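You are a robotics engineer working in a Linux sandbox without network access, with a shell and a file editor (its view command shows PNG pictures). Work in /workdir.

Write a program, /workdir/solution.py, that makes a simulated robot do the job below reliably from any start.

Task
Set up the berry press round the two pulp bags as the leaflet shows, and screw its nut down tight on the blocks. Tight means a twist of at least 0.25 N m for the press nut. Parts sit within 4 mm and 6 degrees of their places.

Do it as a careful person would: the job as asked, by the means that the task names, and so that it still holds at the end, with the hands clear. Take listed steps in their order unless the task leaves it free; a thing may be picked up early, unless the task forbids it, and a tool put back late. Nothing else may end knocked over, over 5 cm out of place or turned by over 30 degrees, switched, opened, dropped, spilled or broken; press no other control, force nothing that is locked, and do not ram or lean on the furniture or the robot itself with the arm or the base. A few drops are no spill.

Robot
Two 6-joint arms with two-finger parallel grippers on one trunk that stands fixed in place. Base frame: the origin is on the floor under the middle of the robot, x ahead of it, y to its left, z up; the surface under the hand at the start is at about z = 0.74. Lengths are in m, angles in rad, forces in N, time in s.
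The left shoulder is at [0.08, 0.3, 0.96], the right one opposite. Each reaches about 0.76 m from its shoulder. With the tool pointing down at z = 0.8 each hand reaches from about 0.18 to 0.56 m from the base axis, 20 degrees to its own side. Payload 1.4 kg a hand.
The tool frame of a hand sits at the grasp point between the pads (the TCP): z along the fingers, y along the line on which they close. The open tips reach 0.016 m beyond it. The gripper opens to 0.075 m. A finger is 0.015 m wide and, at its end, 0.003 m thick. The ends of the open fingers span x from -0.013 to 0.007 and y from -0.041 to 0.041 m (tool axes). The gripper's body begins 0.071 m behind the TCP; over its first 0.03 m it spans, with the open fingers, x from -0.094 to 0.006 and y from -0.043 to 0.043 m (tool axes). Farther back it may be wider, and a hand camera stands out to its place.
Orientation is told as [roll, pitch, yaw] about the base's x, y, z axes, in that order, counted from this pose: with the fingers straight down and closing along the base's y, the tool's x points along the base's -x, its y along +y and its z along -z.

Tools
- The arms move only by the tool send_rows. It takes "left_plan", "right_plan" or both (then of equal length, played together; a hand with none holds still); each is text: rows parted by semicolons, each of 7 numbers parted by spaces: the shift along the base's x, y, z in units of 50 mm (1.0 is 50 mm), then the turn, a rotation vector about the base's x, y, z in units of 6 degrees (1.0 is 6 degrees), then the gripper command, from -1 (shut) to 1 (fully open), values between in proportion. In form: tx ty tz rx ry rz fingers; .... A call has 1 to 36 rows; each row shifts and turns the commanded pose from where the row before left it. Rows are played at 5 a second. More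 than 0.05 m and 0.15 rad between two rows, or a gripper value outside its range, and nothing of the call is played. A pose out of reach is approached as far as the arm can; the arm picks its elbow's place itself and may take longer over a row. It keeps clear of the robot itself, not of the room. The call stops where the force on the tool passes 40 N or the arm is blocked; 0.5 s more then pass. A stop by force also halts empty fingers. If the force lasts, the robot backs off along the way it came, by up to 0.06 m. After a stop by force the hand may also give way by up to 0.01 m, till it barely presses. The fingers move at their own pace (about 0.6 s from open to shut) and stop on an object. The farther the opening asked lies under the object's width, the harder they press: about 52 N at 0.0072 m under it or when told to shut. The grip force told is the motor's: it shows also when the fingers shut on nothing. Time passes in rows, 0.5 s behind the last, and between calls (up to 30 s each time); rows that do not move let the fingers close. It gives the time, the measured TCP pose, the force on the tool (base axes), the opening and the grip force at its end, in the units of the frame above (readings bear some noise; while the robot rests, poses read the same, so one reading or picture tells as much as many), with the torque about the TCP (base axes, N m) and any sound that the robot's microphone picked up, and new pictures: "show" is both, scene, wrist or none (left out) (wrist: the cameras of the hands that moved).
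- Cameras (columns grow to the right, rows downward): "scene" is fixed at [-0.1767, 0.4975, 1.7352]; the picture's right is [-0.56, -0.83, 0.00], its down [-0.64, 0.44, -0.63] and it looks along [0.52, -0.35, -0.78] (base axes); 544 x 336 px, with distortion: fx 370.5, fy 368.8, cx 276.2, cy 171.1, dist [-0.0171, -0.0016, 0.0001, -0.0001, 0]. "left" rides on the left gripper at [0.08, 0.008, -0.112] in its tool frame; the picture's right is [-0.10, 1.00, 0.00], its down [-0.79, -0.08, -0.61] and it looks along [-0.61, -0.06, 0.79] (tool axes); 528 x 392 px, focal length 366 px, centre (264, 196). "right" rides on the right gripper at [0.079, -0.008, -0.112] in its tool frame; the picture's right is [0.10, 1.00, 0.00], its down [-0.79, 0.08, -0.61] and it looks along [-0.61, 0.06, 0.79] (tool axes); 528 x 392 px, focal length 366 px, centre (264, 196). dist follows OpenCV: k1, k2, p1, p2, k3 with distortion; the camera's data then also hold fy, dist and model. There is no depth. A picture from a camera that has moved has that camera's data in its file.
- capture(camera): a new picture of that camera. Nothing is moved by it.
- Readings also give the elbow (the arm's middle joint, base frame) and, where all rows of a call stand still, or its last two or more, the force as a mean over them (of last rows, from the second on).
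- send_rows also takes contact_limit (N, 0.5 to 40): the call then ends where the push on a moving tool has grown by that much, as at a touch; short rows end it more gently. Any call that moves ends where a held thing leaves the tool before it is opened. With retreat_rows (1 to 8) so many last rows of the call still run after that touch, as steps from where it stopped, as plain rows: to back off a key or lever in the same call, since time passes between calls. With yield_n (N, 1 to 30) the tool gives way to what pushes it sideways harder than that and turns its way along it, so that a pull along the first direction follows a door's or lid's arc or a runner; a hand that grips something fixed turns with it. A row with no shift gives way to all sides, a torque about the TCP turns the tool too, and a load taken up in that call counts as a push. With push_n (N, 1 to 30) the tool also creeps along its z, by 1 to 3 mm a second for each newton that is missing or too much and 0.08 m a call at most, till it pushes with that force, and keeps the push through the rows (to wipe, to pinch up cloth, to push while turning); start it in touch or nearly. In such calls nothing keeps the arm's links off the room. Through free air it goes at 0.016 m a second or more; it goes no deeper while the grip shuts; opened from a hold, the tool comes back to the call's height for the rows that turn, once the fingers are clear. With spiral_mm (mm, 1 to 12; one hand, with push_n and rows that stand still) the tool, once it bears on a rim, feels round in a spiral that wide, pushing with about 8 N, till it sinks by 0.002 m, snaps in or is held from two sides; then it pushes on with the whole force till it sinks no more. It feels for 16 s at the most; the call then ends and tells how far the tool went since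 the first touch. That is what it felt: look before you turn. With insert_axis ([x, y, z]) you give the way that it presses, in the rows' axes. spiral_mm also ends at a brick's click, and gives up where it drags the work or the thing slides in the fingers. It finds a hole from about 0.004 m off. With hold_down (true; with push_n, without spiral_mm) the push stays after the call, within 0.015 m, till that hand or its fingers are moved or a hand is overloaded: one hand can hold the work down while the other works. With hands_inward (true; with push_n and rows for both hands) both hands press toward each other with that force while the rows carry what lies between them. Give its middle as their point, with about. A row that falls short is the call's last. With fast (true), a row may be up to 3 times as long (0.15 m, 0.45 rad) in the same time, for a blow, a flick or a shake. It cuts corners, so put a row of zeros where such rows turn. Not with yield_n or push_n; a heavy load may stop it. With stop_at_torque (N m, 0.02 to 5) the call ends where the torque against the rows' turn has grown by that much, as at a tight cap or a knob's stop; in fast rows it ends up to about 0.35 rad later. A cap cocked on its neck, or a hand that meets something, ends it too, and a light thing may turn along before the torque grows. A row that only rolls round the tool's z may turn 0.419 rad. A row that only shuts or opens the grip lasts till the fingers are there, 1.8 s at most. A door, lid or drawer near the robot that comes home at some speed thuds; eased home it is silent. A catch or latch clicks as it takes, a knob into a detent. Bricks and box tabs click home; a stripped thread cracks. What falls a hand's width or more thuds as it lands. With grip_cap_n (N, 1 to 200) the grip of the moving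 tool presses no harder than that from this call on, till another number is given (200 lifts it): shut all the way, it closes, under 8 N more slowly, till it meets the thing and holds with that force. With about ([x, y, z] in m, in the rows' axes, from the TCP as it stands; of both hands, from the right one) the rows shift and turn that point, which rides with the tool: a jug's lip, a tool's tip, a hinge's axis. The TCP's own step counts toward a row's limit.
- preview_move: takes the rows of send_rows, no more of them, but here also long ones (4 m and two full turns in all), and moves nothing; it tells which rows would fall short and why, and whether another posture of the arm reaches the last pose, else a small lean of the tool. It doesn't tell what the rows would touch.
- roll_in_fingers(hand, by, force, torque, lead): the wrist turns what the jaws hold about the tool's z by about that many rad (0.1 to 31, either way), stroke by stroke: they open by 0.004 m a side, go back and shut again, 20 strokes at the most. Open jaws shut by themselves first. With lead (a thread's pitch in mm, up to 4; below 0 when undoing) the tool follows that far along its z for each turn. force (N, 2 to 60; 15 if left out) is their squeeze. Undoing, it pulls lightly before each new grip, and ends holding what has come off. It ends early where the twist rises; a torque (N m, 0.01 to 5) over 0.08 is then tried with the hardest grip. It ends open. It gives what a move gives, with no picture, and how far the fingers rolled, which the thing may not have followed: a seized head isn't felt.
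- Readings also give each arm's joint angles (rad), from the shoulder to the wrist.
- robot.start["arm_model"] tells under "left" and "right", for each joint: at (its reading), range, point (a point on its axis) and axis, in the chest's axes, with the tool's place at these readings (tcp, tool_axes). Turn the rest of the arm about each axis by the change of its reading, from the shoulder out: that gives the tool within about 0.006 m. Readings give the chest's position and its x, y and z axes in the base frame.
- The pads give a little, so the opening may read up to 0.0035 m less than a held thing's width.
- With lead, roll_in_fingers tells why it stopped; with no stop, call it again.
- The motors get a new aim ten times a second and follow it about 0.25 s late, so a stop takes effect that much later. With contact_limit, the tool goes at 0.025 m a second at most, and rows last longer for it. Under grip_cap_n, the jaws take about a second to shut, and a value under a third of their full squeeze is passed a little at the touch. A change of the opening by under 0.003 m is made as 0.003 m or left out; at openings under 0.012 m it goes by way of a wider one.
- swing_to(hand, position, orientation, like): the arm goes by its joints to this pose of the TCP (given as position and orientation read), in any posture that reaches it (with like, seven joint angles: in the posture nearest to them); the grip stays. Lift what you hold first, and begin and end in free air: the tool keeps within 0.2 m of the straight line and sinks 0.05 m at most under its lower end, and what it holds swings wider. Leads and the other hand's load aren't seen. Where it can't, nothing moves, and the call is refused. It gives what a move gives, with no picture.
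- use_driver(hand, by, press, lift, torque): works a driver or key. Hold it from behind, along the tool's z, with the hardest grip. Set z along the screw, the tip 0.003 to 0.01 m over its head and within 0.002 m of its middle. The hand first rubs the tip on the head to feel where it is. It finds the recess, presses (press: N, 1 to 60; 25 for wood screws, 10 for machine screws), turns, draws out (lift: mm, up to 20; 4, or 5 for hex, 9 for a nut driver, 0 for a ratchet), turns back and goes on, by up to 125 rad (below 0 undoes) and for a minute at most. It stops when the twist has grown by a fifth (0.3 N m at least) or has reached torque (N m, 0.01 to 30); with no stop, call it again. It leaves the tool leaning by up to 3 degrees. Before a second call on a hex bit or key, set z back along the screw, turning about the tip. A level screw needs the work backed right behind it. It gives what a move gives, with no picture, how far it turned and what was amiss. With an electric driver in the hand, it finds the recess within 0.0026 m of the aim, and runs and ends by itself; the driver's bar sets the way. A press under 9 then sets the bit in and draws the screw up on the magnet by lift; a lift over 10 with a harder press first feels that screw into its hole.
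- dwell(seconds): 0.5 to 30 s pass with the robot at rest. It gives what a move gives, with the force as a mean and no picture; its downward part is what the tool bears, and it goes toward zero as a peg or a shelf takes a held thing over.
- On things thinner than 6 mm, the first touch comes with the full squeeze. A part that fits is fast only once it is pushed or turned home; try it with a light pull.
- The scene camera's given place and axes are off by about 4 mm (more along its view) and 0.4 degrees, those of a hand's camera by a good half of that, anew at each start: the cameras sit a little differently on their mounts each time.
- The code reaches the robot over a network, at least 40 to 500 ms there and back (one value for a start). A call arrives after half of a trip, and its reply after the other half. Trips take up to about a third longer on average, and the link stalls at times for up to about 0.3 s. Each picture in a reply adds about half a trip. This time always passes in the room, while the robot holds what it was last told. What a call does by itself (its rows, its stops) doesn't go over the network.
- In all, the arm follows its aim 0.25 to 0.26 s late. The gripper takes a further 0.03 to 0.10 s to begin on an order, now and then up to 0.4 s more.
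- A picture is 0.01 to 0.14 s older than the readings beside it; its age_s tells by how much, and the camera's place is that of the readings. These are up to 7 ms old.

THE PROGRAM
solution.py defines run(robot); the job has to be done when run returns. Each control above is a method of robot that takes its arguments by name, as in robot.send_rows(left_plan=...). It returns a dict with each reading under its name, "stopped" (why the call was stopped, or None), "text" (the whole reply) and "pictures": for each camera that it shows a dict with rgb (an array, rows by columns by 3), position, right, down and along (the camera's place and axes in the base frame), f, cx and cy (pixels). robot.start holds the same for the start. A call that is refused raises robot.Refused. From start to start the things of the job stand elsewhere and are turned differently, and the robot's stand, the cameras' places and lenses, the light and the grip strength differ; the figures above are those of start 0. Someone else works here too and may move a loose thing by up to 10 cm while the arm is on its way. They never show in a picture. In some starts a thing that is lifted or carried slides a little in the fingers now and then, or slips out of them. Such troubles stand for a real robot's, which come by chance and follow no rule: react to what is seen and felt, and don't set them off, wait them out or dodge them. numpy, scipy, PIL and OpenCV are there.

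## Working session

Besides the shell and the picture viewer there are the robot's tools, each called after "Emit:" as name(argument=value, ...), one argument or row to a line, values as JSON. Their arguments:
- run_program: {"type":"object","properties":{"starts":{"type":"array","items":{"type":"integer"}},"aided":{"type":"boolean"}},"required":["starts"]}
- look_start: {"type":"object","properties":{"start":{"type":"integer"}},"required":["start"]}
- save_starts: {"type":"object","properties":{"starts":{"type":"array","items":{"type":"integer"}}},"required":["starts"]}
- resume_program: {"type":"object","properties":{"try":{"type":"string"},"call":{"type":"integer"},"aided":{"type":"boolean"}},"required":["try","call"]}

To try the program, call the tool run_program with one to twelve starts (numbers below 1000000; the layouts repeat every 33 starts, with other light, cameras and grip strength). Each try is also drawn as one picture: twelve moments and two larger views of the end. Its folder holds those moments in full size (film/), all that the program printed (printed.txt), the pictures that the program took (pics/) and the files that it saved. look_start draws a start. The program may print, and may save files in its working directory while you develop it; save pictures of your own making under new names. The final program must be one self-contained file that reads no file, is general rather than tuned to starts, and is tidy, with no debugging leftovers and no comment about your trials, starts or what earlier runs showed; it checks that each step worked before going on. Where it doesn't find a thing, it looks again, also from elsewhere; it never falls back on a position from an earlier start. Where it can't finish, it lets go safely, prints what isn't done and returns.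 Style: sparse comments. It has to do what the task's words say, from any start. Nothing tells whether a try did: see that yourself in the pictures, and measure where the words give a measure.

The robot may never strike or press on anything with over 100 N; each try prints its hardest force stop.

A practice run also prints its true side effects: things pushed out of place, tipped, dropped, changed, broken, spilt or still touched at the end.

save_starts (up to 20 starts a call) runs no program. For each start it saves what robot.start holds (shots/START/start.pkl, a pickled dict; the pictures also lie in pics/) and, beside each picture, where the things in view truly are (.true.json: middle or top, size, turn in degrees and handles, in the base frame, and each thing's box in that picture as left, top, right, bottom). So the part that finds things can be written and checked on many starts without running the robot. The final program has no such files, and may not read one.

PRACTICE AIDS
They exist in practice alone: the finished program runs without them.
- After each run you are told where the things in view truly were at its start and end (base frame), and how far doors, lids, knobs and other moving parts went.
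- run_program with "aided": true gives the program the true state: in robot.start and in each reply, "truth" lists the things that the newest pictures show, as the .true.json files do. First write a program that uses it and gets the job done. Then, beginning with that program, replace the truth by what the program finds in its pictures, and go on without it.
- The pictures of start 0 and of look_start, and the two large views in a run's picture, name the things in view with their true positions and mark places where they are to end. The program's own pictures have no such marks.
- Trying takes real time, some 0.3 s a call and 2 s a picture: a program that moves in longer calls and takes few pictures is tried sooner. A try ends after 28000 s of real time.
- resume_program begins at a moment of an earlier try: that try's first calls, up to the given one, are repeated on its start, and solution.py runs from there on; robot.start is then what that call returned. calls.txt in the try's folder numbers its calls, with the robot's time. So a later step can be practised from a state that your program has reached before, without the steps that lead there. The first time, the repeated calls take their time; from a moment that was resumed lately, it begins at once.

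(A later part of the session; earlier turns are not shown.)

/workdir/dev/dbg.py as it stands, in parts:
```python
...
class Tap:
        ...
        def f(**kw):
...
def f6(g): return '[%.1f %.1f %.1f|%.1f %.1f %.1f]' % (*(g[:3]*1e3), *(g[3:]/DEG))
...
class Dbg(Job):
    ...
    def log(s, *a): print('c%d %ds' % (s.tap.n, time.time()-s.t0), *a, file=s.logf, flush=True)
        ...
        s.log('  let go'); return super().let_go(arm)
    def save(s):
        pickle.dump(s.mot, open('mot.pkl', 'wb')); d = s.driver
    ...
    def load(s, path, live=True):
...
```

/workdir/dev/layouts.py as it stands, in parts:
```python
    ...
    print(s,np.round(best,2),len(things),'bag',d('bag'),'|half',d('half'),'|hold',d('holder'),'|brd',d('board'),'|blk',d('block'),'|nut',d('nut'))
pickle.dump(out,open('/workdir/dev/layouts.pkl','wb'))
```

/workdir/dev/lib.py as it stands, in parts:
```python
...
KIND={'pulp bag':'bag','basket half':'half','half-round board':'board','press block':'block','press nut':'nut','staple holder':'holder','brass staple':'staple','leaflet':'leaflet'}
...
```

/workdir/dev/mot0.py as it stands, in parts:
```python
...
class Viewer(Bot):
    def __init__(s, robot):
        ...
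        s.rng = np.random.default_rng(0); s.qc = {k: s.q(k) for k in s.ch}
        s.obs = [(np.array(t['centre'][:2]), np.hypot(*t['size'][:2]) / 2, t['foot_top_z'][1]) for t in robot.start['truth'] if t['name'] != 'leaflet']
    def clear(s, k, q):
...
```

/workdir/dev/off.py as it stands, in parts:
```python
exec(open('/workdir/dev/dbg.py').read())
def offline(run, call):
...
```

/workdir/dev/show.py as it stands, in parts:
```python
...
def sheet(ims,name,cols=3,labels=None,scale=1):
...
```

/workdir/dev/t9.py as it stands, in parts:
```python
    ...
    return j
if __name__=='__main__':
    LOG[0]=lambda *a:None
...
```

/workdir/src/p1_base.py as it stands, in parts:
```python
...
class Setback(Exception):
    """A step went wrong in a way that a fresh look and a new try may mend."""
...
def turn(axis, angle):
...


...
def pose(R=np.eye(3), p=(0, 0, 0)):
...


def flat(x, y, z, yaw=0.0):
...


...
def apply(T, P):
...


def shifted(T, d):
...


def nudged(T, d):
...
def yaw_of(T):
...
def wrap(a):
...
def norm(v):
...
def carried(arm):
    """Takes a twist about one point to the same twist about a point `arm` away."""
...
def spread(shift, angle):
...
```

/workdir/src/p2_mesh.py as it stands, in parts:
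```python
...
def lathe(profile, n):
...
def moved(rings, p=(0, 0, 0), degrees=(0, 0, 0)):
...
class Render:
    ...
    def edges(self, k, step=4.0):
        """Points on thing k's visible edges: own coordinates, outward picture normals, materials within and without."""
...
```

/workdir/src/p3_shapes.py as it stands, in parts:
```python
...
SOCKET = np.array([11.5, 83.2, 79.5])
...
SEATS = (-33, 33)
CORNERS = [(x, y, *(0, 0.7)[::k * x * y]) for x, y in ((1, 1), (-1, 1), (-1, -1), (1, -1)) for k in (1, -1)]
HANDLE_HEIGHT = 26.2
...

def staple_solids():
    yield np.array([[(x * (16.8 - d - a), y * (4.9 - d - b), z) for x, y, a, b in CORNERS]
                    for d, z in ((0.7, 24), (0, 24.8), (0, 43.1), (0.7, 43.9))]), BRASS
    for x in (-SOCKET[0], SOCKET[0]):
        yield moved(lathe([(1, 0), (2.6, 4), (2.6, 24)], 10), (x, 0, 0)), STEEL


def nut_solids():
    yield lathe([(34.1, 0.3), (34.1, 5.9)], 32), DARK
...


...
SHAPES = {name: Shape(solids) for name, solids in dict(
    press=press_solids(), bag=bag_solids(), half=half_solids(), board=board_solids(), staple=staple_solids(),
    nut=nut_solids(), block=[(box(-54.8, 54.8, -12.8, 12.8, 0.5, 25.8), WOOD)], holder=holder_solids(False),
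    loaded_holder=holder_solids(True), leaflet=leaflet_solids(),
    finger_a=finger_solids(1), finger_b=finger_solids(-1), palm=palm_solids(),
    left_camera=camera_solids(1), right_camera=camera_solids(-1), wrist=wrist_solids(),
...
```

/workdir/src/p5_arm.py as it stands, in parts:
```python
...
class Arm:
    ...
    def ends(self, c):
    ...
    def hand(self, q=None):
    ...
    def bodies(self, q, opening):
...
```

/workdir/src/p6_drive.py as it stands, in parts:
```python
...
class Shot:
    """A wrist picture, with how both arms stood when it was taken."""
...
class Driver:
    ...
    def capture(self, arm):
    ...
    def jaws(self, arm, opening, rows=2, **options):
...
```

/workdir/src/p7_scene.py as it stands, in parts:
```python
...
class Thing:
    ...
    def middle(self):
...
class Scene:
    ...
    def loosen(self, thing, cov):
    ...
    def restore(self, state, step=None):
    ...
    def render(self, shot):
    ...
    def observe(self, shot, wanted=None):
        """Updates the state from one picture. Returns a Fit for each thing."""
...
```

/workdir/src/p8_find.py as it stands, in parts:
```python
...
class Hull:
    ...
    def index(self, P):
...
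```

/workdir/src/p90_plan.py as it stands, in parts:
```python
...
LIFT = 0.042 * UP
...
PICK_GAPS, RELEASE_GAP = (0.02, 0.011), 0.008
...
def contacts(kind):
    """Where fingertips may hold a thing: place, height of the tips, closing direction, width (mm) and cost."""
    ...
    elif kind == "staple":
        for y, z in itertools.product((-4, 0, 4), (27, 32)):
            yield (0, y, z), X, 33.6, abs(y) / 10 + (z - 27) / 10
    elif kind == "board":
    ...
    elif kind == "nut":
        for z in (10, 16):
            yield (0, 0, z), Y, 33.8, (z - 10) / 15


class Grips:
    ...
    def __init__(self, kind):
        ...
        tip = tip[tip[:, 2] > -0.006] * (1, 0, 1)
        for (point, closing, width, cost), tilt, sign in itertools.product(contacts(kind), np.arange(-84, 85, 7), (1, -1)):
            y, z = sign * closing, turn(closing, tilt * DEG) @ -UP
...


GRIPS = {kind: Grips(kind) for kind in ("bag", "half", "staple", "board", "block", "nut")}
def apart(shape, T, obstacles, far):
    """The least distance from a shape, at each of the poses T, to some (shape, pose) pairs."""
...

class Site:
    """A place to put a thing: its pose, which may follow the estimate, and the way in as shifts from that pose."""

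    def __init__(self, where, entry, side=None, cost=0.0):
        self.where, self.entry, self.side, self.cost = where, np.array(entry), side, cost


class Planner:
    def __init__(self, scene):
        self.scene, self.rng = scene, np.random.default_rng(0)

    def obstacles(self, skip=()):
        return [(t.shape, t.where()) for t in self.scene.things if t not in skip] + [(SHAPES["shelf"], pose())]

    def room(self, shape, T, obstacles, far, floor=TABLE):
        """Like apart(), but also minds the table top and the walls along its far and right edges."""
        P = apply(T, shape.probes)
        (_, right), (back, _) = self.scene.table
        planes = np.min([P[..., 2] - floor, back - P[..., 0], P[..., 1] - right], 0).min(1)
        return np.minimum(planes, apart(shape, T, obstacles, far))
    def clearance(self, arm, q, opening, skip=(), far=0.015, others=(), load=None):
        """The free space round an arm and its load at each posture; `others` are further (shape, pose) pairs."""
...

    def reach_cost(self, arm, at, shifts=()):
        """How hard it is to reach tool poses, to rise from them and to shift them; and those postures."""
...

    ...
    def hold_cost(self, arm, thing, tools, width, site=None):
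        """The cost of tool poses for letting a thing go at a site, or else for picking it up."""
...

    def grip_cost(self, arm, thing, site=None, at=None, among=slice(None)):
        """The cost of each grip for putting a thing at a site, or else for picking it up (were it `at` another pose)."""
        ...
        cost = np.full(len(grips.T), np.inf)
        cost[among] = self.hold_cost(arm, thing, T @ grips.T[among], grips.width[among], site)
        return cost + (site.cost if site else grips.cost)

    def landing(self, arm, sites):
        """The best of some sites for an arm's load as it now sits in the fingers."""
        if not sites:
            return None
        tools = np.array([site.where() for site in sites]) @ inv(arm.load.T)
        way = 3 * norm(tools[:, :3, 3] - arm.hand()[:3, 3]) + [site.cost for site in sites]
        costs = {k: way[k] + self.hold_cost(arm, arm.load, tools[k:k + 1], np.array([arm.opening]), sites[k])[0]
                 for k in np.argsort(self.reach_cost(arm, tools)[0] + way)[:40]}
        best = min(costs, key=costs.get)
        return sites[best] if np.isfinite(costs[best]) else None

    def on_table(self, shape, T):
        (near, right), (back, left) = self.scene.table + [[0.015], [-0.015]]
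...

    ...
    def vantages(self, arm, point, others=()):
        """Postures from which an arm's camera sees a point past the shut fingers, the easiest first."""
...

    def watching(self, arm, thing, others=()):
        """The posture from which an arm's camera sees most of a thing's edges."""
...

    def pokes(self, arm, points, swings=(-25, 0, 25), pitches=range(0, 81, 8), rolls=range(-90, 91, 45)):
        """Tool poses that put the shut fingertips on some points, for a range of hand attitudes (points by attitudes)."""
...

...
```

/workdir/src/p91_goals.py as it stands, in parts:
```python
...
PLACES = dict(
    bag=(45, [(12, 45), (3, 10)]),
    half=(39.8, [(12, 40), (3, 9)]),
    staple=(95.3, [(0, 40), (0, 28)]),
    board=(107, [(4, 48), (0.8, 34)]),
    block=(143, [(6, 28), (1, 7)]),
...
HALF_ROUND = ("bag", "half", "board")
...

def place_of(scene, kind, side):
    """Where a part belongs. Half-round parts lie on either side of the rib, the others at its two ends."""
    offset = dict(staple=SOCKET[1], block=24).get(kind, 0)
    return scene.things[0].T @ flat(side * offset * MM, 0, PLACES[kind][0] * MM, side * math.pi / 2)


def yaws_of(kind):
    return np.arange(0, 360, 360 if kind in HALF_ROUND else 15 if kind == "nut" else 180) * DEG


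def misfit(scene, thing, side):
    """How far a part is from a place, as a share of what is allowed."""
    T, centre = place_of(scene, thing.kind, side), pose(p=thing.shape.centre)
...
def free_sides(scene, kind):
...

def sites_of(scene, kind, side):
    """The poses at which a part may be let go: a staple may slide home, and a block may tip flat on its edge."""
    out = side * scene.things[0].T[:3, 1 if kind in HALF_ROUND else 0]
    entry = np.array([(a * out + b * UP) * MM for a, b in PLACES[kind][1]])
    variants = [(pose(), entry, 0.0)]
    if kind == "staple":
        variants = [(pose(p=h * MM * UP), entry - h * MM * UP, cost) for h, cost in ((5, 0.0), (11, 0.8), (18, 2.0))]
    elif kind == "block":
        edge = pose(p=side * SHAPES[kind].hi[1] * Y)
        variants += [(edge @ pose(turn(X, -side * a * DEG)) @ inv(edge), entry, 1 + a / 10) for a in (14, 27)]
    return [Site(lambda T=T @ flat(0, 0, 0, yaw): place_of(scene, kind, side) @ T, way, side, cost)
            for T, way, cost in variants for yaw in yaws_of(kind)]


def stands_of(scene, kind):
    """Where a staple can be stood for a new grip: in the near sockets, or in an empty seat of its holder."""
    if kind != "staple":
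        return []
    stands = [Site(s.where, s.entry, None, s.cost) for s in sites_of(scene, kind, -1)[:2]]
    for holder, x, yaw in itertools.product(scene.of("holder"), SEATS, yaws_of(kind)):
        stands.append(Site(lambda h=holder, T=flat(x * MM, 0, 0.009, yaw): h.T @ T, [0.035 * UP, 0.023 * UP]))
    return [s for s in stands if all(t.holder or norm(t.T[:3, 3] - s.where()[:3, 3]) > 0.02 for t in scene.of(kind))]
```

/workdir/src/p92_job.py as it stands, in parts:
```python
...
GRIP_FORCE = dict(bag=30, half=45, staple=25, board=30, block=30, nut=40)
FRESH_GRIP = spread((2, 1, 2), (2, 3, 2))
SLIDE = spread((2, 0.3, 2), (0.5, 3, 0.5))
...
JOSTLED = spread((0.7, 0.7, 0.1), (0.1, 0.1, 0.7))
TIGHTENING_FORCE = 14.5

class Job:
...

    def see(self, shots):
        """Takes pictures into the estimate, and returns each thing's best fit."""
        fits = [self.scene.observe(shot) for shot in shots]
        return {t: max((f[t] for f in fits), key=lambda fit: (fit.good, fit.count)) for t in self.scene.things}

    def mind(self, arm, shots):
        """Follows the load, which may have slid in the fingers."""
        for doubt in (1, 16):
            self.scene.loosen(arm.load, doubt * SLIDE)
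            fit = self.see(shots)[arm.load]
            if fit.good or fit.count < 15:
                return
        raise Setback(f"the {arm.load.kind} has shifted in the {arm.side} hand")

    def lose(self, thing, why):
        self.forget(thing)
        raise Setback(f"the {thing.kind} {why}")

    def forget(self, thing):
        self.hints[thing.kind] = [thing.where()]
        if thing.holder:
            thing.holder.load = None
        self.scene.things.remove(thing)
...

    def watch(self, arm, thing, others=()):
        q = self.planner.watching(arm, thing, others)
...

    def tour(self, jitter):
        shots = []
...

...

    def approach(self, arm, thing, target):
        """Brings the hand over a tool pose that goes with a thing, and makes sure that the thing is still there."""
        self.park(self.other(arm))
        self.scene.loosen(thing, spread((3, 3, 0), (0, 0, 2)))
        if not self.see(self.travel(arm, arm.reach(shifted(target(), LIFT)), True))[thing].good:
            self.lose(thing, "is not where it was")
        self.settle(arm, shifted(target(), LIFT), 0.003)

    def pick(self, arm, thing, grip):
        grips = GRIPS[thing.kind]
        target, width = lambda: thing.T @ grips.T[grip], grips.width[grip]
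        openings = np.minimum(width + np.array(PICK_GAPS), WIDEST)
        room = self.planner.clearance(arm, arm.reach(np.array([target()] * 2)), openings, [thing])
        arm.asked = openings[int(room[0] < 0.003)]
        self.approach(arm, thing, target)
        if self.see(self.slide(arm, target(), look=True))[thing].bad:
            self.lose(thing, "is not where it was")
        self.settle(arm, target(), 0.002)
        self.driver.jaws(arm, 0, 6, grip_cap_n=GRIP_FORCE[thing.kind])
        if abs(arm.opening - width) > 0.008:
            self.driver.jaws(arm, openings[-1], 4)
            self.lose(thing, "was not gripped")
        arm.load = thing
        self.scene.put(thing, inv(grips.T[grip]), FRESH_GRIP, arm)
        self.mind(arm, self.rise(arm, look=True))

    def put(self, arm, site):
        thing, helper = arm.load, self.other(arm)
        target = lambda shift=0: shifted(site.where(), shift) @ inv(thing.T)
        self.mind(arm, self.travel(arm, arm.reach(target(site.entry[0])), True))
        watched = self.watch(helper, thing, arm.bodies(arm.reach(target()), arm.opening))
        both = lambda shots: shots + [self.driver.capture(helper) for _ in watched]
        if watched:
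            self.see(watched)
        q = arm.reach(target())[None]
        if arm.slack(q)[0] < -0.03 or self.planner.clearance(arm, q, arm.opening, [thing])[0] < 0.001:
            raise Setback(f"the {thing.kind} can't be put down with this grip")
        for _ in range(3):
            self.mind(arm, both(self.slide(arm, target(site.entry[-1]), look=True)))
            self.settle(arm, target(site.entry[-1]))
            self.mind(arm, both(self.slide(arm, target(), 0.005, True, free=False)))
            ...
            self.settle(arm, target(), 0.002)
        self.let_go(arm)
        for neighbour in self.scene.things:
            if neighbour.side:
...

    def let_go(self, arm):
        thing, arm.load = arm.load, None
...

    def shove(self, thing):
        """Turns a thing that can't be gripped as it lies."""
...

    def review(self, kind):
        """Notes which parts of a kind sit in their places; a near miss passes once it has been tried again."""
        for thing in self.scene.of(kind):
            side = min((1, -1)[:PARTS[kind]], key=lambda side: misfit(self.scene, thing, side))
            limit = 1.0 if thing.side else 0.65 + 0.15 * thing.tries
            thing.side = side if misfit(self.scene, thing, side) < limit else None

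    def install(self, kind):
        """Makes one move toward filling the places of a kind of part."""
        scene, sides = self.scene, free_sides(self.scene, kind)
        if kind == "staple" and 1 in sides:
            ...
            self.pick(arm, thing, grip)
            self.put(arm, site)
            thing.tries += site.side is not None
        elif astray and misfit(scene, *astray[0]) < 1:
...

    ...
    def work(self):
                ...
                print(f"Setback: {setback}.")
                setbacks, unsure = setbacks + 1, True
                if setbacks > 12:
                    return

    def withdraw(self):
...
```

```bash
cd /workdir; cp -r src /tmp/src_023; python3 - <<'E'
def sub(p, a, b, n=1):
    s=open(p).read(); assert s.count(a)>=1, (p,a); open(p,'w').write(s.replace(a,b) if n==0 else s.replace(a,b,n))
def cut(p, a, b, new):
    s=open(p).read(); i=s.index(a); k=s.index(b,i) if b else len(s); open(p,'w').write(s[:i]+new+s[k:])
p='src/p3_shapes.py'
sub(p,"(0, 0.7)[::k","(0, 0.6)[::k")
cut(p,"def staple_solids","def nut_solids",'''def staple_solids():
    yield np.array([[(x * (16.8 - d - a), y * (5.1 - d - b), z) for x, y, a, b in CORNERS]
                    for d, z in ((0.6, 25), (0, 25.6), (0, 42.7), (0.6, 43.3))]), BRASS
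    for x in (-11.1, 11.1):
        yield moved(lathe([(1.15, 0.15), (2.6, 4.2), (2.6, 25)], 10), (x, 0, 0)), STEEL


''')
p='src/p90_plan.py'
sub(p,'''        for y, z in itertools.product((-4, 0, 4), (27, 32)):
            yield (0, y, z), X, 33.6, abs(y) / 10 + (z - 27) / 10''','''        for y, z in itertools.product((-6, -3, 0, 3, 6), (27, 32)):
            yield (0, y, z), X, 33.6, (y / 7) ** 2 + (z - 27) / 10''')
sub(p,'''        for z in (10, 16):
            yield (0, 0, z), Y, 33.8, (z - 10) / 15''','''        for a, z in itertools.product(range(-36, 37, 12), (10, 16)):
            yield (0, 0, z), turn(UP, a * DEG) @ Y, 33.8, (a / 50) ** 2 + (z - 10) / 15''')
sub(p,'''        for (point, closing, width, cost), tilt, sign in itertools.product(contacts(kind), np.arange(-84, 85, 7), (1, -1)):''',
'''        tilts = np.arange(-84, 85, 4 if kind == "staple" else 7)
        for (point, closing, width, cost), tilt, sign in itertools.product(contacts(kind), tilts, (1, -1)):''')
cut(p,'class Site:','    def obstacles','''class Site:
    """A place to put a thing: its pose there, which may follow the estimate, and the way in as shifts from that pose.

    The thing may be let go at an offset, from which it drops or tips into its resting pose.
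    """

    def __init__(self, rest, entry, side=None, cost=0.0, offset=pose()):
        self.rest, self.entry, self.side, self.cost, self.offset = rest, np.array(entry), side, cost, offset

    def where(self):
        return self.rest() @ self.offset


class Planner:
    def __init__(self, scene):
        self.scene, self.rng = scene, np.random.default_rng(0)
        self.shunned = {arm: [] for arm in scene.arms}

''')
cut(p,'    def reach_cost','    def grip_cost','''    def reach_cost(self, arm, at, shifts=(LIFT,)):
        """How hard it is to reach tool poses and to shift them, and those postures. Poses that went wrong cost more."""
        q = arm.reach(np.array([shifted(at, d) for d in (0, *shifts)]))
        slack = arm.slack(q).min(0)
        cost = np.where(slack > 0.04, np.maximum(1 - slack / 0.35, 0) ** 2, np.inf)
        for T in self.shunned[arm]:
            difference = (at - T)[..., :3, :] * [[4, 4, 4, 30], [4, 4, 4, 30], [4, 4, 4, 8]]
            cost += 2 * np.exp(-(difference ** 2).sum((-1, -2)))
        return cost, q

    def tightness(self, arm, postures, opening, skip=()):
        """The cost of the least clearance in each column of postures."""
        least = np.full(postures.shape[1], 0.015)
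        for q in postures:
            live = least > 0.003
            if live.any():
                least[live] = np.minimum(least[live], self.clearance(arm, q[live], np.broadcast_to(opening, len(q))[live], skip))
        return np.where(least > 0.003, 2.5 * (1 - least / 0.015) ** 2 + 6 * np.maximum(1 - least / 0.007, 0) ** 2, np.inf)

    def hold_costs(self, arm, thing, tools, width, site=None):
        """The cost of tool poses for letting a thing go at a site, or else for picking it up with each gap."""
        reach, q = self.reach_cost(arm, tools, site.entry if site else [LIFT])
        q = np.concatenate([q, [q[0] + share * (q[1] - q[0]) for share in (0.25, 0.5)]])
        gaps = [RELEASE_GAP] if site else PICK_GAPS
        costs = np.full((len(gaps), len(tools)), np.inf)
        for k, spare in enumerate(gaps):
            ok = reach + k < costs.min(0)
            costs[k, ok] = reach[ok] + k + self.tightness(arm, q[:, ok], np.minimum(width[ok] + spare, WIDEST), [thing])
        return costs

''')
sub(p,"cost[among] = self.hold_cost(arm, thing, T @ grips.T[among], grips.width[among], site)","cost[among] = self.hold_costs(arm, thing, T @ grips.T[among], grips.width[among], site).min(0)")
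cut(p,'    def landing','    def on_table','''    def landing(self, arm, sites):
        """The best of some sites for an arm's load as it now sits in the fingers."""
        if not sites:
            return None
        tools = np.array([site.where() for site in sites]) @ inv(arm.load.T)
        way = norm(gap(arm.hand(), tools) * np.repeat([3, 0.3], 3)) + [site.cost for site in sites]
        costs = {k: way[k] + self.hold_costs(arm, arm.load, tools[k:k + 1], np.array([arm.opening]), sites[k]).min()
                 for k in np.argsort(self.reach_cost(arm, tools)[0] + way)[:40]}
        best = min(costs, key=costs.get)
        return sites[best] if np.isfinite(costs[best]) else None

''')
cut(p,'    def watching','    def pokes','''    def watching(self, arm, thing, busy=None):
        """The posture from which an arm's camera sees most of a thing's edges; the other arm will be in posture `busy`."""
        other, best = next(a for a in self.scene.arms if a is not arm), (10, None)
        busy = other.q if busy is None else busy
        postures = self.vantages(arm, apply(thing.where(busy), thing.shape.centre), other.bodies(busy, other.opening))[:90]
        for q in postures[::max(len(postures) // 15, 1)]:
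            shot = Shot(arm, arm.view, self.scene.arms)
            shot.stance = {arm: (q, 0.0), other: (busy, other.opening)}
            edge = self.scene.render(shot).edges(self.scene.things.index(thing), 3.0)
            best = max(best, (len(edge["points"]) if edge else 0, q), key=lambda option: option[0])
        return best[1]

''')
p='src/p91_goals.py'
cut(p,'def place_of','def yaws_of','''def place_of(scene, kind, side):
    """Where a part belongs. Half-round parts lie on either side of the rib, the others toward its two ends."""
    offset = dict(staple=SOCKET[1], block=24).get(kind, 0)
    T = scene.things[0].T @ flat(side * offset * MM, 0, PLACES[kind][0] * MM, side * math.pi / 2)
    halves = [half for half in scene.of("half") if half.side]
    if kind == "staple" and len(halves) == 2:
        a, b = (apply(inv(T) @ half.T, SOCKET * (1, -side * half.side, 1) * MM) for half in halves)
        T = T @ flat(*(a + b)[:2] / 2, 0, math.atan((b - a)[1] / (b - a)[0]))
    return T


''')
cut(p,'def sites_of',None,'''def sites_of(scene, kind, side):
    """The ways to let a part go at its place: a staple may slide home, also aslant, and a block may tip flat."""
    out = side * scene.things[0].T[:3, 1 if kind in HALF_ROUND else 0]
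    entry = np.array([(a * out + b * UP) * MM for a, b in PLACES[kind][1]])
    variants = [(pose(), entry, 0.0)]
    if kind == "staple":
        variants, mouth = [], pose(p=0.02 * UP)
        for h, slant in itertools.product((6, 11, 16), (0, -11, 11)):
            offset = mouth @ pose(turn(Y, slant * DEG)) @ inv(mouth) @ pose(p=h * MM * UP)
            along = place_of(scene, kind, side)[:3, :3] @ offset[:3, 2]
            variants.append((offset, np.outer(entry[:, 2] - h * MM, along), (h - 6) / 6 + abs(slant) / 8))
    elif kind == "block":
        edge = pose(p=side * SHAPES[kind].hi[1] * Y)
        variants += [(edge @ pose(turn(X, -side * a * DEG)) @ inv(edge), entry, 1 + a / 10) for a in (14, 27)]
    return [Site(lambda Z=Z: place_of(scene, kind, side) @ Z, way, side, cost, inv(Z) @ offset @ Z)
            for offset, way, cost in variants for Z in flat(0, 0, 0, yaws_of(kind))]


def stands_of(scene, kind):
    """Where a staple can be stood for a new grip: in the near sockets, or in an empty seat of its holder."""
    if kind != "staple":
        return []
    stands = [Site(s.rest, s.entry, offset=s.offset) for s in sites_of(scene, kind, -1)[:2]]
    for holder, x, yaw in itertools.product(scene.of("holder"), SEATS, yaws_of(kind)):
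        stands.append(Site(lambda h=holder, T=flat(x * MM, 0, 4 * MM, yaw): h.T @ T, [0.035 * UP, 0.023 * UP], offset=pose(p=0.005 * UP)))
    return [s for s in stands if all(t.holder or norm(t.T[:3, 3] - s.rest()[:3, 3]) > 0.02 for t in scene.of(kind))]
''')
p='src/p92_job.py'
cut(p,'FRESH_GRIP','JOSTLED','''FRESH_GRIP = spread(1, (1.5, 1, 1.5))
SLIDE = spread((2, 0.3, 2), (0.5, 3, 0.5))
LET_GO = spread((2, 2, 1.2), (1.2, 1.2, 3))
''')
cut(p,'    def see(','    def lose','''    def see(self, shots):
        """Takes pictures into the estimate, and returns each thing's best fit."""
        fits = [self.scene.observe(shot) for shot in shots]
        return {t: max((f[t] for f in fits), key=lambda fit: (fit.good, fit.count), default=Fit()) for t in self.scene.things}

    def mind(self, arm, shots):
        """Follows the load. That it has slid in the fingers is believed only if it makes for a clearly better fit."""
        scene, thing, tries = self.scene, arm.load, []
        before, about = scene.state(), carried(thing.T[:3, 3])
        for doubt, handicap in ((0.02, 0), (1, 0.04), (16, 0.1)):
            scene.restore(before)
            scene.loosen(thing, doubt * about @ SLIDE @ about.T)
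            fit = self.see(shots)[thing]
            tries.append((fit.edges - handicap, fit, scene.state()))
            if fit.count < 15 or fit.good and fit.edges > (0.5 if doubt >= 1 else 0.72):
                break
        _, fit, state = max(tries, key=lambda tried: tried[0])
        scene.restore(state)
        if not fit.good and fit.count >= 40:
            raise Setback(f"the {thing.kind} has shifted in the {arm.side} hand")

''')
cut(p,'    def watch(','    def tour','''    def watch(self, arm, thing, busy=None):
        q = self.planner.watching(arm, thing, busy)
        arm.asked = 0
        return [] if q is None else self.travel(arm, q, True)

''')
cut(p,'    def approach','    def shove','''    def approach(self, arm, thing, target):
        """Brings the hand over a tool pose that goes with a thing, and makes sure that nothing there has been moved."""
        self.park(self.other(arm))
        self.scene.loosen(thing, spread((3, 3, 0), (0, 0, 2)))
        fits = self.see(self.travel(arm, arm.reach(shifted(target(), LIFT)), True))
        if not fits[thing].good and not fits[thing].bad:
            fits[thing] = self.see(self.watch(self.other(arm), thing, arm.reach(target())))[thing]
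        for near, fit in fits.items():
            loose = near.kind in GRIPS and not near.side and norm(near.middle() - thing.middle()) < 0.15
            if not fit.good if near is thing else loose and fit.bad and fit.colour < 0.25:
                self.lose(near, "is not where it was")
        self.settle(arm, shifted(target(), LIFT), 0.003)

    def pick(self, arm, thing, grip):
        grips = GRIPS[thing.kind]
        target, width = lambda: thing.T @ grips.T[grip], grips.width[grip]
        arm.asked = min(width + PICK_GAPS[self.planner.hold_costs(arm, thing, target()[None], width[None]).argmin()], WIDEST)
        self.approach(arm, thing, target)
        shots = self.slide(arm, target(), 0.007, True, contact_limit=TOUCH)
        if norm(gap(arm.hand(), target())[:3]) > 0.008:
            raise Setback(f"the {arm.side} hand can't get down to the {thing.kind}")
        if self.see(shots)[thing].bad:
            self.lose(thing, "is not where it was")
        self.settle(arm, target(), 0.002)
        self.driver.jaws(arm, 0, 6, grip_cap_n=GRIP_FORCE[thing.kind])
        if abs(arm.opening - width) > 0.008:
            self.driver.jaws(arm, width + PICK_GAPS[-1], 4)
            self.lose(thing, "was not gripped")
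        along_pads = gap(pose(), inv(target()) @ arm.hand()) * (1, 0, 1, 0, 1, 0)
        held = inv(grips.T[grip] @ nudged(pose(), along_pads))
        arm.load, about = thing, carried(held[:3, 3])
        self.scene.put(thing, held, about @ FRESH_GRIP @ about.T, arm)
        self.mind(arm, self.rise(arm, look=True))

    def put(self, arm, sites):
        """Sets the load down at the first of the sites, or at another if that suits the grip better."""
        thing, helper = arm.load, self.other(arm)
        target = lambda shift=0: shifted(site.where(), shift) @ inv(thing.T)
        for _ in range(2):
            site = self.planner.landing(arm, sites) or sites[0]
            self.mind(arm, self.travel(arm, arm.reach(target(site.entry[0])), True))
            q = arm.reach(target())[None]
            if arm.slack(q)[0] > -0.03 and self.planner.clearance(arm, q, arm.opening, [thing])[0] > 0.0015:
                break
        else:
            raise Setback(f"the {thing.kind} can't be put down with this grip")
        watched = self.watch(helper, thing, arm.reach(target(site.entry[-1])))
        both = lambda shots: shots + [self.driver.capture(helper) for _ in watched]
        if watched:
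            self.mind(arm, [self.driver.capture(arm)] + watched)
        for _ in range(3):
            self.mind(arm, both(self.slide(arm, target(site.entry[-1]), look=True)))
            self.settle(arm, target(site.entry[-1]))
            self.mind(arm, both(self.slide(arm, target(), 0.005, True, free=False)))
            error, height = gap(site.where(), thing.where()), gap(site.rest(), thing.where())[2]
            if (error[2] < 0.004 or thing.kind == "staple" and height < 0.016) and norm(error[3:]) < 7 * DEG:
                break
        else:
            raise Setback(f"the {thing.kind} doesn't go down")
        if norm(error[:2]) > 0.0015 and thing.kind != "staple":
            self.settle(arm, target(), 0.002)
        self.let_go(arm, nudged(site.rest(), gap(site.where(), thing.where()) * (1, 1, 0, 0, 0, 1)))
        for neighbour in self.scene.things:
            if neighbour.side:
                self.scene.loosen(neighbour, JOSTLED)
        good = self.see(both(self.rise(arm, look=True)))[thing].good
        if not good or site.side and misfit(self.scene, thing, site.side) > 0.6:
            self.scene.loosen(thing, LET_GO)
            if not any([self.see(self.watch(a, thing))[thing].good for a in (arm, helper)]) and not good:
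                self.lose(thing, "is not where it was put")

    def let_go(self, arm, T):
        thing, arm.load = arm.load, None
        self.scene.put(thing, T, LET_GO)
        self.follow(arm, [arm.q], 0.01, free=False)
        self.driver.jaws(arm, arm.opening + RELEASE_GAP + 0.001, 3)

''')
sub(p,"TIGHTENING_FORCE = 14.5","TOUCH, TIGHTENING_FORCE = 24, 14.5")
sub(p,"            self.put(arm, site)\n            thing.tries","            self.put(arm, [site] + [s for s in sites if s.side == site.side])\n            thing.tries")
sub(p,"                self.put(arm, site)\n            if self.scene.things","                self.put(arm, [site])\n            if self.scene.things")
sub(p,"self.let_go(arm)\n                    self.rise","self.let_go(arm, arm.load.where())\n                    self.rise")
sub(p,'''                setbacks, unsure = setbacks + 1, True
''','''                setbacks, unsure = setbacks + 1, True
                for arm in self.arms:
                    self.planner.shunned[arm].append(arm.hand())
''')
cut(p,'    def review','    def install','''    def review(self, kind):
        """Notes which parts of a kind sit in their places. A near miss passes once it has been tried again,
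        and a part that others cover is seen too poorly to be judged closely."""
        covered = any(t.side for later in list(PLACES)[list(PLACES).index(kind) + 1:] for t in self.scene.of(later))
        for thing in self.scene.of(kind):
            side = min((1, -1)[:PARTS[kind]], key=lambda side: misfit(self.scene, thing, side))
            limit = 2.0 if covered else 1.0 if thing.side else min(0.65 + 0.15 * thing.tries, 1.0)
            thing.side = side if misfit(self.scene, thing, side) < limit else None

''')
p='dev/dbg.py'
cut(p,'    def put(s','    def shove','''    def put(s, arm, sites):
        thing = s.focus = arm.load; site = sites[0]; s.log('PUT', thing.kind, site.side, site.where()[:3, 3], 'cost %.1f' % site.cost)
        super().put(arm, sites)
        R = min((x.rest() for x in sites), key=lambda R: norm(gap(R, thing.T)))
        s.log('RESULT', thing.kind, f6(gap(R, thing.T)), 'misfit %.2f' % misfit(s.scene, thing, site.side) if site.side else 'stop')
''')
cut(p,'    def let_go','    def save','''    def let_go(s, arm, T):
        s.log('  let go', f6(gap(T, arm.load.where()))); return super().let_go(arm, T)
''')
E
cat > dev/t4.py <<'E'
exec(open('/workdir/dev/dbg.py').read())
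L=pickle.load(open('/workdir/dev/layouts.pkl','rb'))
KNOWN={0:(.49,.03),4:(.49,-.07),2:(.59,-.02),32:(.54,.13),7:(.44,-.07),11:(.54,.03),12:(.49,-.12),20:(.49,.03),26:(.54,-.07),31:(.54,-.07)}
class Ideal(Job):
    def __init__(s,n,dx):
        class R: start=pickle.load(open(f'/workdir/shots/{n}/start.pkl','rb'))
        super().__init__(R); sc=s.scene; s.out=[]
        for a in s.arms: a.q=a.own(TOUR[0]); a.opening=a.asked=0.0; a.calibration[0]=-dx
        px,py=np.round((L[n]['press']-(0.49,0.03))/0.05)*0.05+(0.49,0.03)
        pr=sc.add('press',flat(px,py,TABLE),STANDING); sc.table=np.array([(0.2,-0.65),(0.95,0.62)])
        for t in L[n]['things']:
            k=KIND[t['name']]; sc.add(k,flat(*t['centre'][:2],t['foot_top_z'][0],t['yaw']*DEG)@pose(p=-SHAPES[k].centre*(1,1,0)),STANDING)
        C=np.array([(px+a,py+b) for a in(-.05,0,.05) for b in(-.05,0,.05)]); C=C[np.argsort(norm(C-L[n]['press']))]
        d=apart(pr.shape,flat(*C.T,TABLE),[(t.shape,t.T) for t in sc.things[1:]],0.01)
        pr.T=flat(*KNOWN.get(n,C[np.argmax(d>0.006)]),TABLE)
    def pick(s,arm,t,g):
        s.cur=t,g; s.cost=s.planner.grip_cost(arm,t,among=[g])[g]
    def put(s,arm,sites):
        (t,g),site=s.cur,sites[0]; c=s.planner.grip_cost(arm,t,site,among=[g])[g]
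        s.out.append('%s%s%s%d(%.0f,%.0f)'%(t.kind[:3],('+%.1f'%site.cost if site.cost else '') if site.side else '~',arm.side[0].upper(),tilt(GRIPS[t.kind].T[g]),s.cost,c)); t.T=site.rest()
    def shove(s,t):
        r=s.planner.shove(t)
        if r: s.out.append('SHOVE%s(%d,%.0fmm)'%(r[0].side[0],wrap(yaw_of(r[2])-yaw_of(t.T))/DEG,norm(r[1][-1,:3,3]-r[1][0,:3,3])*1e3)); t.T=r[2]
        return bool(r)
def solve(n,dx):
    j=Ideal(n,dx); t0=time.time()
    for kind in PLACES:
        for _ in range(9):
            if not free_sides(j.scene,kind): break
            loose=[t for t in j.scene.of(kind) if not t.side]
            if not loose: j.out.append(kind+'?'); break
            try: j.install(kind)
            except Setback as e:
                j.out.append('%s-FAIL%s'%(kind.upper(),[int(np.isfinite(j.planner.grip_cost(a,t)).sum()) for t in loose for a in j.arms]))
                sd=free_sides(j.scene,kind)[0]; loose[0].T=place_of(j.scene,kind,sd); loose[0].side=sd
        else: j.out.append('LOOP')
    print(n,j.scene.things[0].T[:2,3],' '.join(j.out),'%.0fs'%(time.time()-t0),flush=True); return j
if __name__=='__main__':
    for n in sys.argv[2:]: solve(int(n),float(sys.argv[1])*MM)
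E
export OMP_NUM_THREADS=1 OPENBLAS_NUM_THREADS=1; python3 dev/t4.py 0 2 0 & python3 dev/t4.py 6 2 31; wait
```

```text
2 [ 0.59 -0.02] bagL49(3,0) bag~R7(0,0) bagR49(2,1) halL35(1,0) hal~R49(1,0) halR35(1,0) sta+1.4R52(2,2) staR24(1,0) boaL56(1,0) boaL56(1,1) blo+3.7R28(1,4) bloR42(2,0) nutL49(1,0) 31s
2 [ 0.59 -0.02] bagL49(3,0) bag~R7(0,0) bagR49(2,1) halL35(1,0) hal~R49(1,0) halR28(0,0) sta+1.4R52(2,2) staR24(1,0) boaL56(1,0) boaR56(1,1) blo+3.7R28(1,4) bloR35(2,0) nutR42(1,0) 32s
31 [ 0.54 -0.07] bagL49(3,0) bag~R28(2,0) bagL49(3,0) halR14(0,0) halL35(1,0) staR44(2,0) staR12(1,0) boaR56(1,0) boaL56(1,1) bloR42(2,1) bloR35(1,0) nutR35(1,0) 40s
0 [0.49 0.03] bag~R35(2,0) bagR49(3,0) bag~L14(3,0) bagL49(2,1) halL14(0,0) halR14(0,0) staL36(2,0) staR16(1,0) boaL42(1,1) boa~L0(0,0) boaR42(1,1) bloL35(1,0) bloR28(1,0) nutL28(1,0) 49s
```

```bash
cd /workdir; export OMP_NUM_THREADS=1 OPENBLAS_NUM_THREADS=1; python3 dev/t4.py 4 $(seq 1 2 32) > /tmp/o1 2>&1 & python3 dev/t4.py 4 $(seq 4 2 32) > /tmp/o2 2>&1; wait; cat /tmp/o1 /tmp/o2 | sort -n | sed -E 's/\([0-2],[0-2]\)//g'
```

```text
Still running in the background as job /tmp/bash_jobs.1000/fc7d1c6f1fff (pid 4983).
```

```bash
cat /tmp/bash_jobs.1000/fc7d1c6f1fff/stdout | cut -c1-260
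```

```text
1 [ 0.49 -0.02] bagL49(3,0) bagR49(3,1) halL14 halR49 sta~R12 staR40 staR12 boaL56 boa~L0 boaR56 bloR21 bloR21 nutR28 53s
3 [0.49 0.03] bagR49(3,0) bagL42(3,0) halL14 halR21 sta+1.4L28 staR12 boaL56 boaL42 bloR42 bloR28 nutL28 46s
4 [ 0.49 -0.07] bagR49(3,0) bag~L21 bagR49 halL28 halR28 staR32 staR8 boaL56 boa~L0 boaR42 bloR21 bloR21 nutR21 47s
5 [ 0.49 -0.07] bagL49(3,0) bag~R28 bagL49(3,0) halL21 hal~R28 halR14 sta~R0 staR36 staR0 boaR56 boaL49 bloR21 bloR21 nutL49 57s
6 [0.49 0.03] bagR49(3,0) bag~L14 bagL49 halL14 halR35 staL36 staL8 boaL49 boa~L0 boaL56 bloR42 bloR28 nutL28 53s
7 [ 0.44 -0.07] bagL49(3,0) bag~L0 bagL49 halR7 halL14 sta~R0 staR24 staR0 boaR42 boa~L7 boaL56 bloR14 bloR14 nutR21 75s
8 [ 0.49 -0.02] bagL49(3,0) bag~R7 bagR42(3,0) halL14 hal~R21 halR14 sta~R8 staR40 staR8 boaR56 boa~L0 boaL56 bloR21 bloR21 nutR28 62s
9 [0.49 0.03] bagL42(3,0) bagL42(3,0) halL28 halR35 sta~L8 staL36 staR8 boaR56 boa~L0 boaR56 bloL42 bloR28 nut? 62s
10 [ 0.49 -0.02] bagL49(8,0) SHOVEr(-24,41mm) SHOVEr(-24,47mm) bag~R42 bagL49(3,0) halR14 halL7 staR40 staple? boaR56 boaL42 bloR28 bloR21 nutR28 95s
11 [0.54 0.03] bagL49(3,0) bag~R14 bagL49 halR28 halL21 staL48 staL16 boaL56 boa~L0 boaR56 blo+2.4R21(1,3) SHOVEr(24,32mm) SHOVEr(-24,31mm) BLOCK-FAIL[0, 0] nut? 81s
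12 [ 0.49 -0.12] bagL49(3,0) SHOVEr(-24,38mm) bagR49 halR7 halL35 sta~R4 staR28 staR4 boaL56 boa~L0 boaR56 bloR21 bloR7 nutR21 70s
13 [0.49 0.03] bagL49(3,0) bag~R0 bagR49 halL14 halR21 staL36 staR16 boaL42 boaL35 bloR42 SHOVEr(24,31mm) bloR42 nutR42 84s
14 [ 0.49 -0.02] bagL49(3,0) bag~R42(4,0) bagL49(3,0) halL21 halR21 staR40 staR12 boaL56 boaL49 bloR42 bloR21 nutR28 53s
15 [ 0.54 -0.07] bagL49(3,0) bag~R0 bagL49(3,0) halR28 halL35 STAPLE-FAIL[37, 122, 101, 87] sta+1.4R0 boaR56 boa~L0 boaR56 blo+2.4R14(1,3) bloR35 nutR35 52s
16 [0.49 0.03] bagR49(3,0) bag~L14 bagL42(3,0) halL21 halR35 staL36 staR16 boaR56 boa~L7 boaL56 bloL35 bloR28 nutL28 58s
17 [ 0.49 -0.02] bagR49(3,0) bagR49 halR28 halL28 staR36 staR12 boaR56 boa~L0 boaL56 bloR21 bloR21 nutR28 43s
18 [ 0.49 -0.07] bagL49(3,0) bagR49(3,0) halR21 halL28 sta~R8 staR36 staR8 boaR56 boa~L0 boaR56 bloR21 bloR35 nutR21 58s
19 [ 0.54 -0.02] bagR49(3,0) bagL42(3,0) halR21 halL28 staR48 staR16 boaR56 boaL56 blo+2.4R28(1,3) bloR35 nutR35 41s
20 [0.49 0.03] bagL49(3,0) bagR49(3,0) halL14 hal~R49 halR14 sta+1.4L28 staL8 boaL56 boa~L0 boaL42 bloR42 bloR28 nut? 41s
21 [ 0.54 -0.02] bagR49(3,0) bagL49 halL28 halR28 sta+1.4R40(3,2) staR16 boaL56 boa~L0 boaR56 blo+2.4R28(1,3) SHOVEr(24,30mm) SHOVEr(-24,31mm) SHOVEr(24,31mm) SHOVEr(-24,30mm) BLOCK-FAIL[0, 0] nutR35 71s
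22 [ 0.49 -0.02] bagR49(3,0) BAG-FAIL[0, 0] halR14 halL14 sta~R8 staR40 staR4 boaL56 boa~L0 boaR56 bloR21 bloR21 nutR28 119s
23 [ 0.54 -0.02] bagL49(3,0) bagL49(4,1) halL28 hal~R21 halR21 staR48 staple? boaL42 boa~L0 boaR56 blo+2.4R28(1,3) bloR14 nutR35 29s
24 [0.49 0.03] bagL49(3,0) bag~R28 bagR42(3,0) halL14 halR21 sta~L8 staL36 staR8 boaR56 boa~L7 boaL56 bloL42 bloR28 nutR35 52s
25 [ 0.44 -0.07] bagR49(3,0) bagR49(5,0) halL14 halR21 sta+1.4R16 staR4 boaL56 boa~L0 boaL35 bloR14 bloR14 NUT-FAIL[0, 0] 47s
26 [ 0.54 -0.07] bagR42(3,0) SHOVEr(-40,58mm) bagR49(5,0) halR14 halL49 staR44 staR12 boaL56 boa~L0 boaR56 blo+2.4R21(1,3) bloR35 nutR35 45s
27 [0.54 0.03] bagR49(3,0) SHOVEr(54,87mm) SHOVEr(24,49mm) BAG-FAIL[0, 0] halL21 hal~R35 halR28 staL48 staR24 boaL56 boaL56 blo+2.4L42(1,3) bloR42 nutR42 65s
28 [ 0.49 -0.07] bagL49(3,0) bagR49 halR7 halL21 sta~R4 staR36 staR4 boaR49 boa~L0 boaR49 bloR21 bloR21 nutR21 44s
29 [ 0.54 -0.02] bagL49(3,0) bagR49(3,0) halR21 halL28 staR48 staR16 boaL56 boa~L0 boaR56 blo+2.4R28(1,3) bloR14 nutR35 31s
30 [0.54 0.03] bagL49(3,0) bagR49(4,0) halL21 halR56 staL48(4,0) staL16 boaL42 boa~L14 boaL56 blo+2.4R42(1,3) bloR42 nutL35 34s
31 [ 0.54 -0.07] bagL49(3,0) bag~R28 bagL49(3,0) halR14 halL35 staR44 staR12 boaR56 boaR56 bloR42 bloR35 nutR35 32s
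32 [0.54 0.13] bagR49(3,0) bagL49 halL35 halR56 staL36 staL16 boaL56 boaL56 blo+2.4L35(1,3) bloL49 nutL28 26s
```

```bash
cd /workdir; cat > dev/map.py <<'E'
exec(open('/workdir/dev/t4.py').read().split("if __name__")[0])
def draw(sc,s=520):
    im=np.full((int(.78*s),int(1.26*s),3),235,np.uint8); px=lambda P:np.c_[(0.6-P[:,1])*s,(0.93-P[:,0])*s].astype(np.int32)
    col={RED:(200,40,40),PURPLE:(120,40,120),WOOD:(190,140,70),BRASS:(220,190,0),DARK:(40,40,40),WHITE:(255,255,255),STEEL:(150,150,160)}
    for t in sc.things:
        V=apply(t.where(),t.shape.verts)
        for f in np.argsort(V[t.shape.quads,2].max(1)):
            cv2.fillConvexPoly(im,px(V[t.shape.quads[f]]),tuple(int(c*(0.8+0.2*(t.shape.owner[f]%2))) for c in col[t.shape.stuff[f]]))
    for a in sc.arms:
        for r in (0.5,0.6,0.65): cv2.circle(im,tuple(map(int,px(a.foot[None])[0])),int(r*s),(0,150,0) if a.sign>0 else (0,0,220),1)
    return im
if __name__=='__main__':
    ns=list(map(int,sys.argv[1:])); sheet([draw(Ideal(n,0).scene) for n in ns],'a.png',2,ns)
E
python3 dev/map.py 10 11 21 22 25 27
```

```text
(no output)
```

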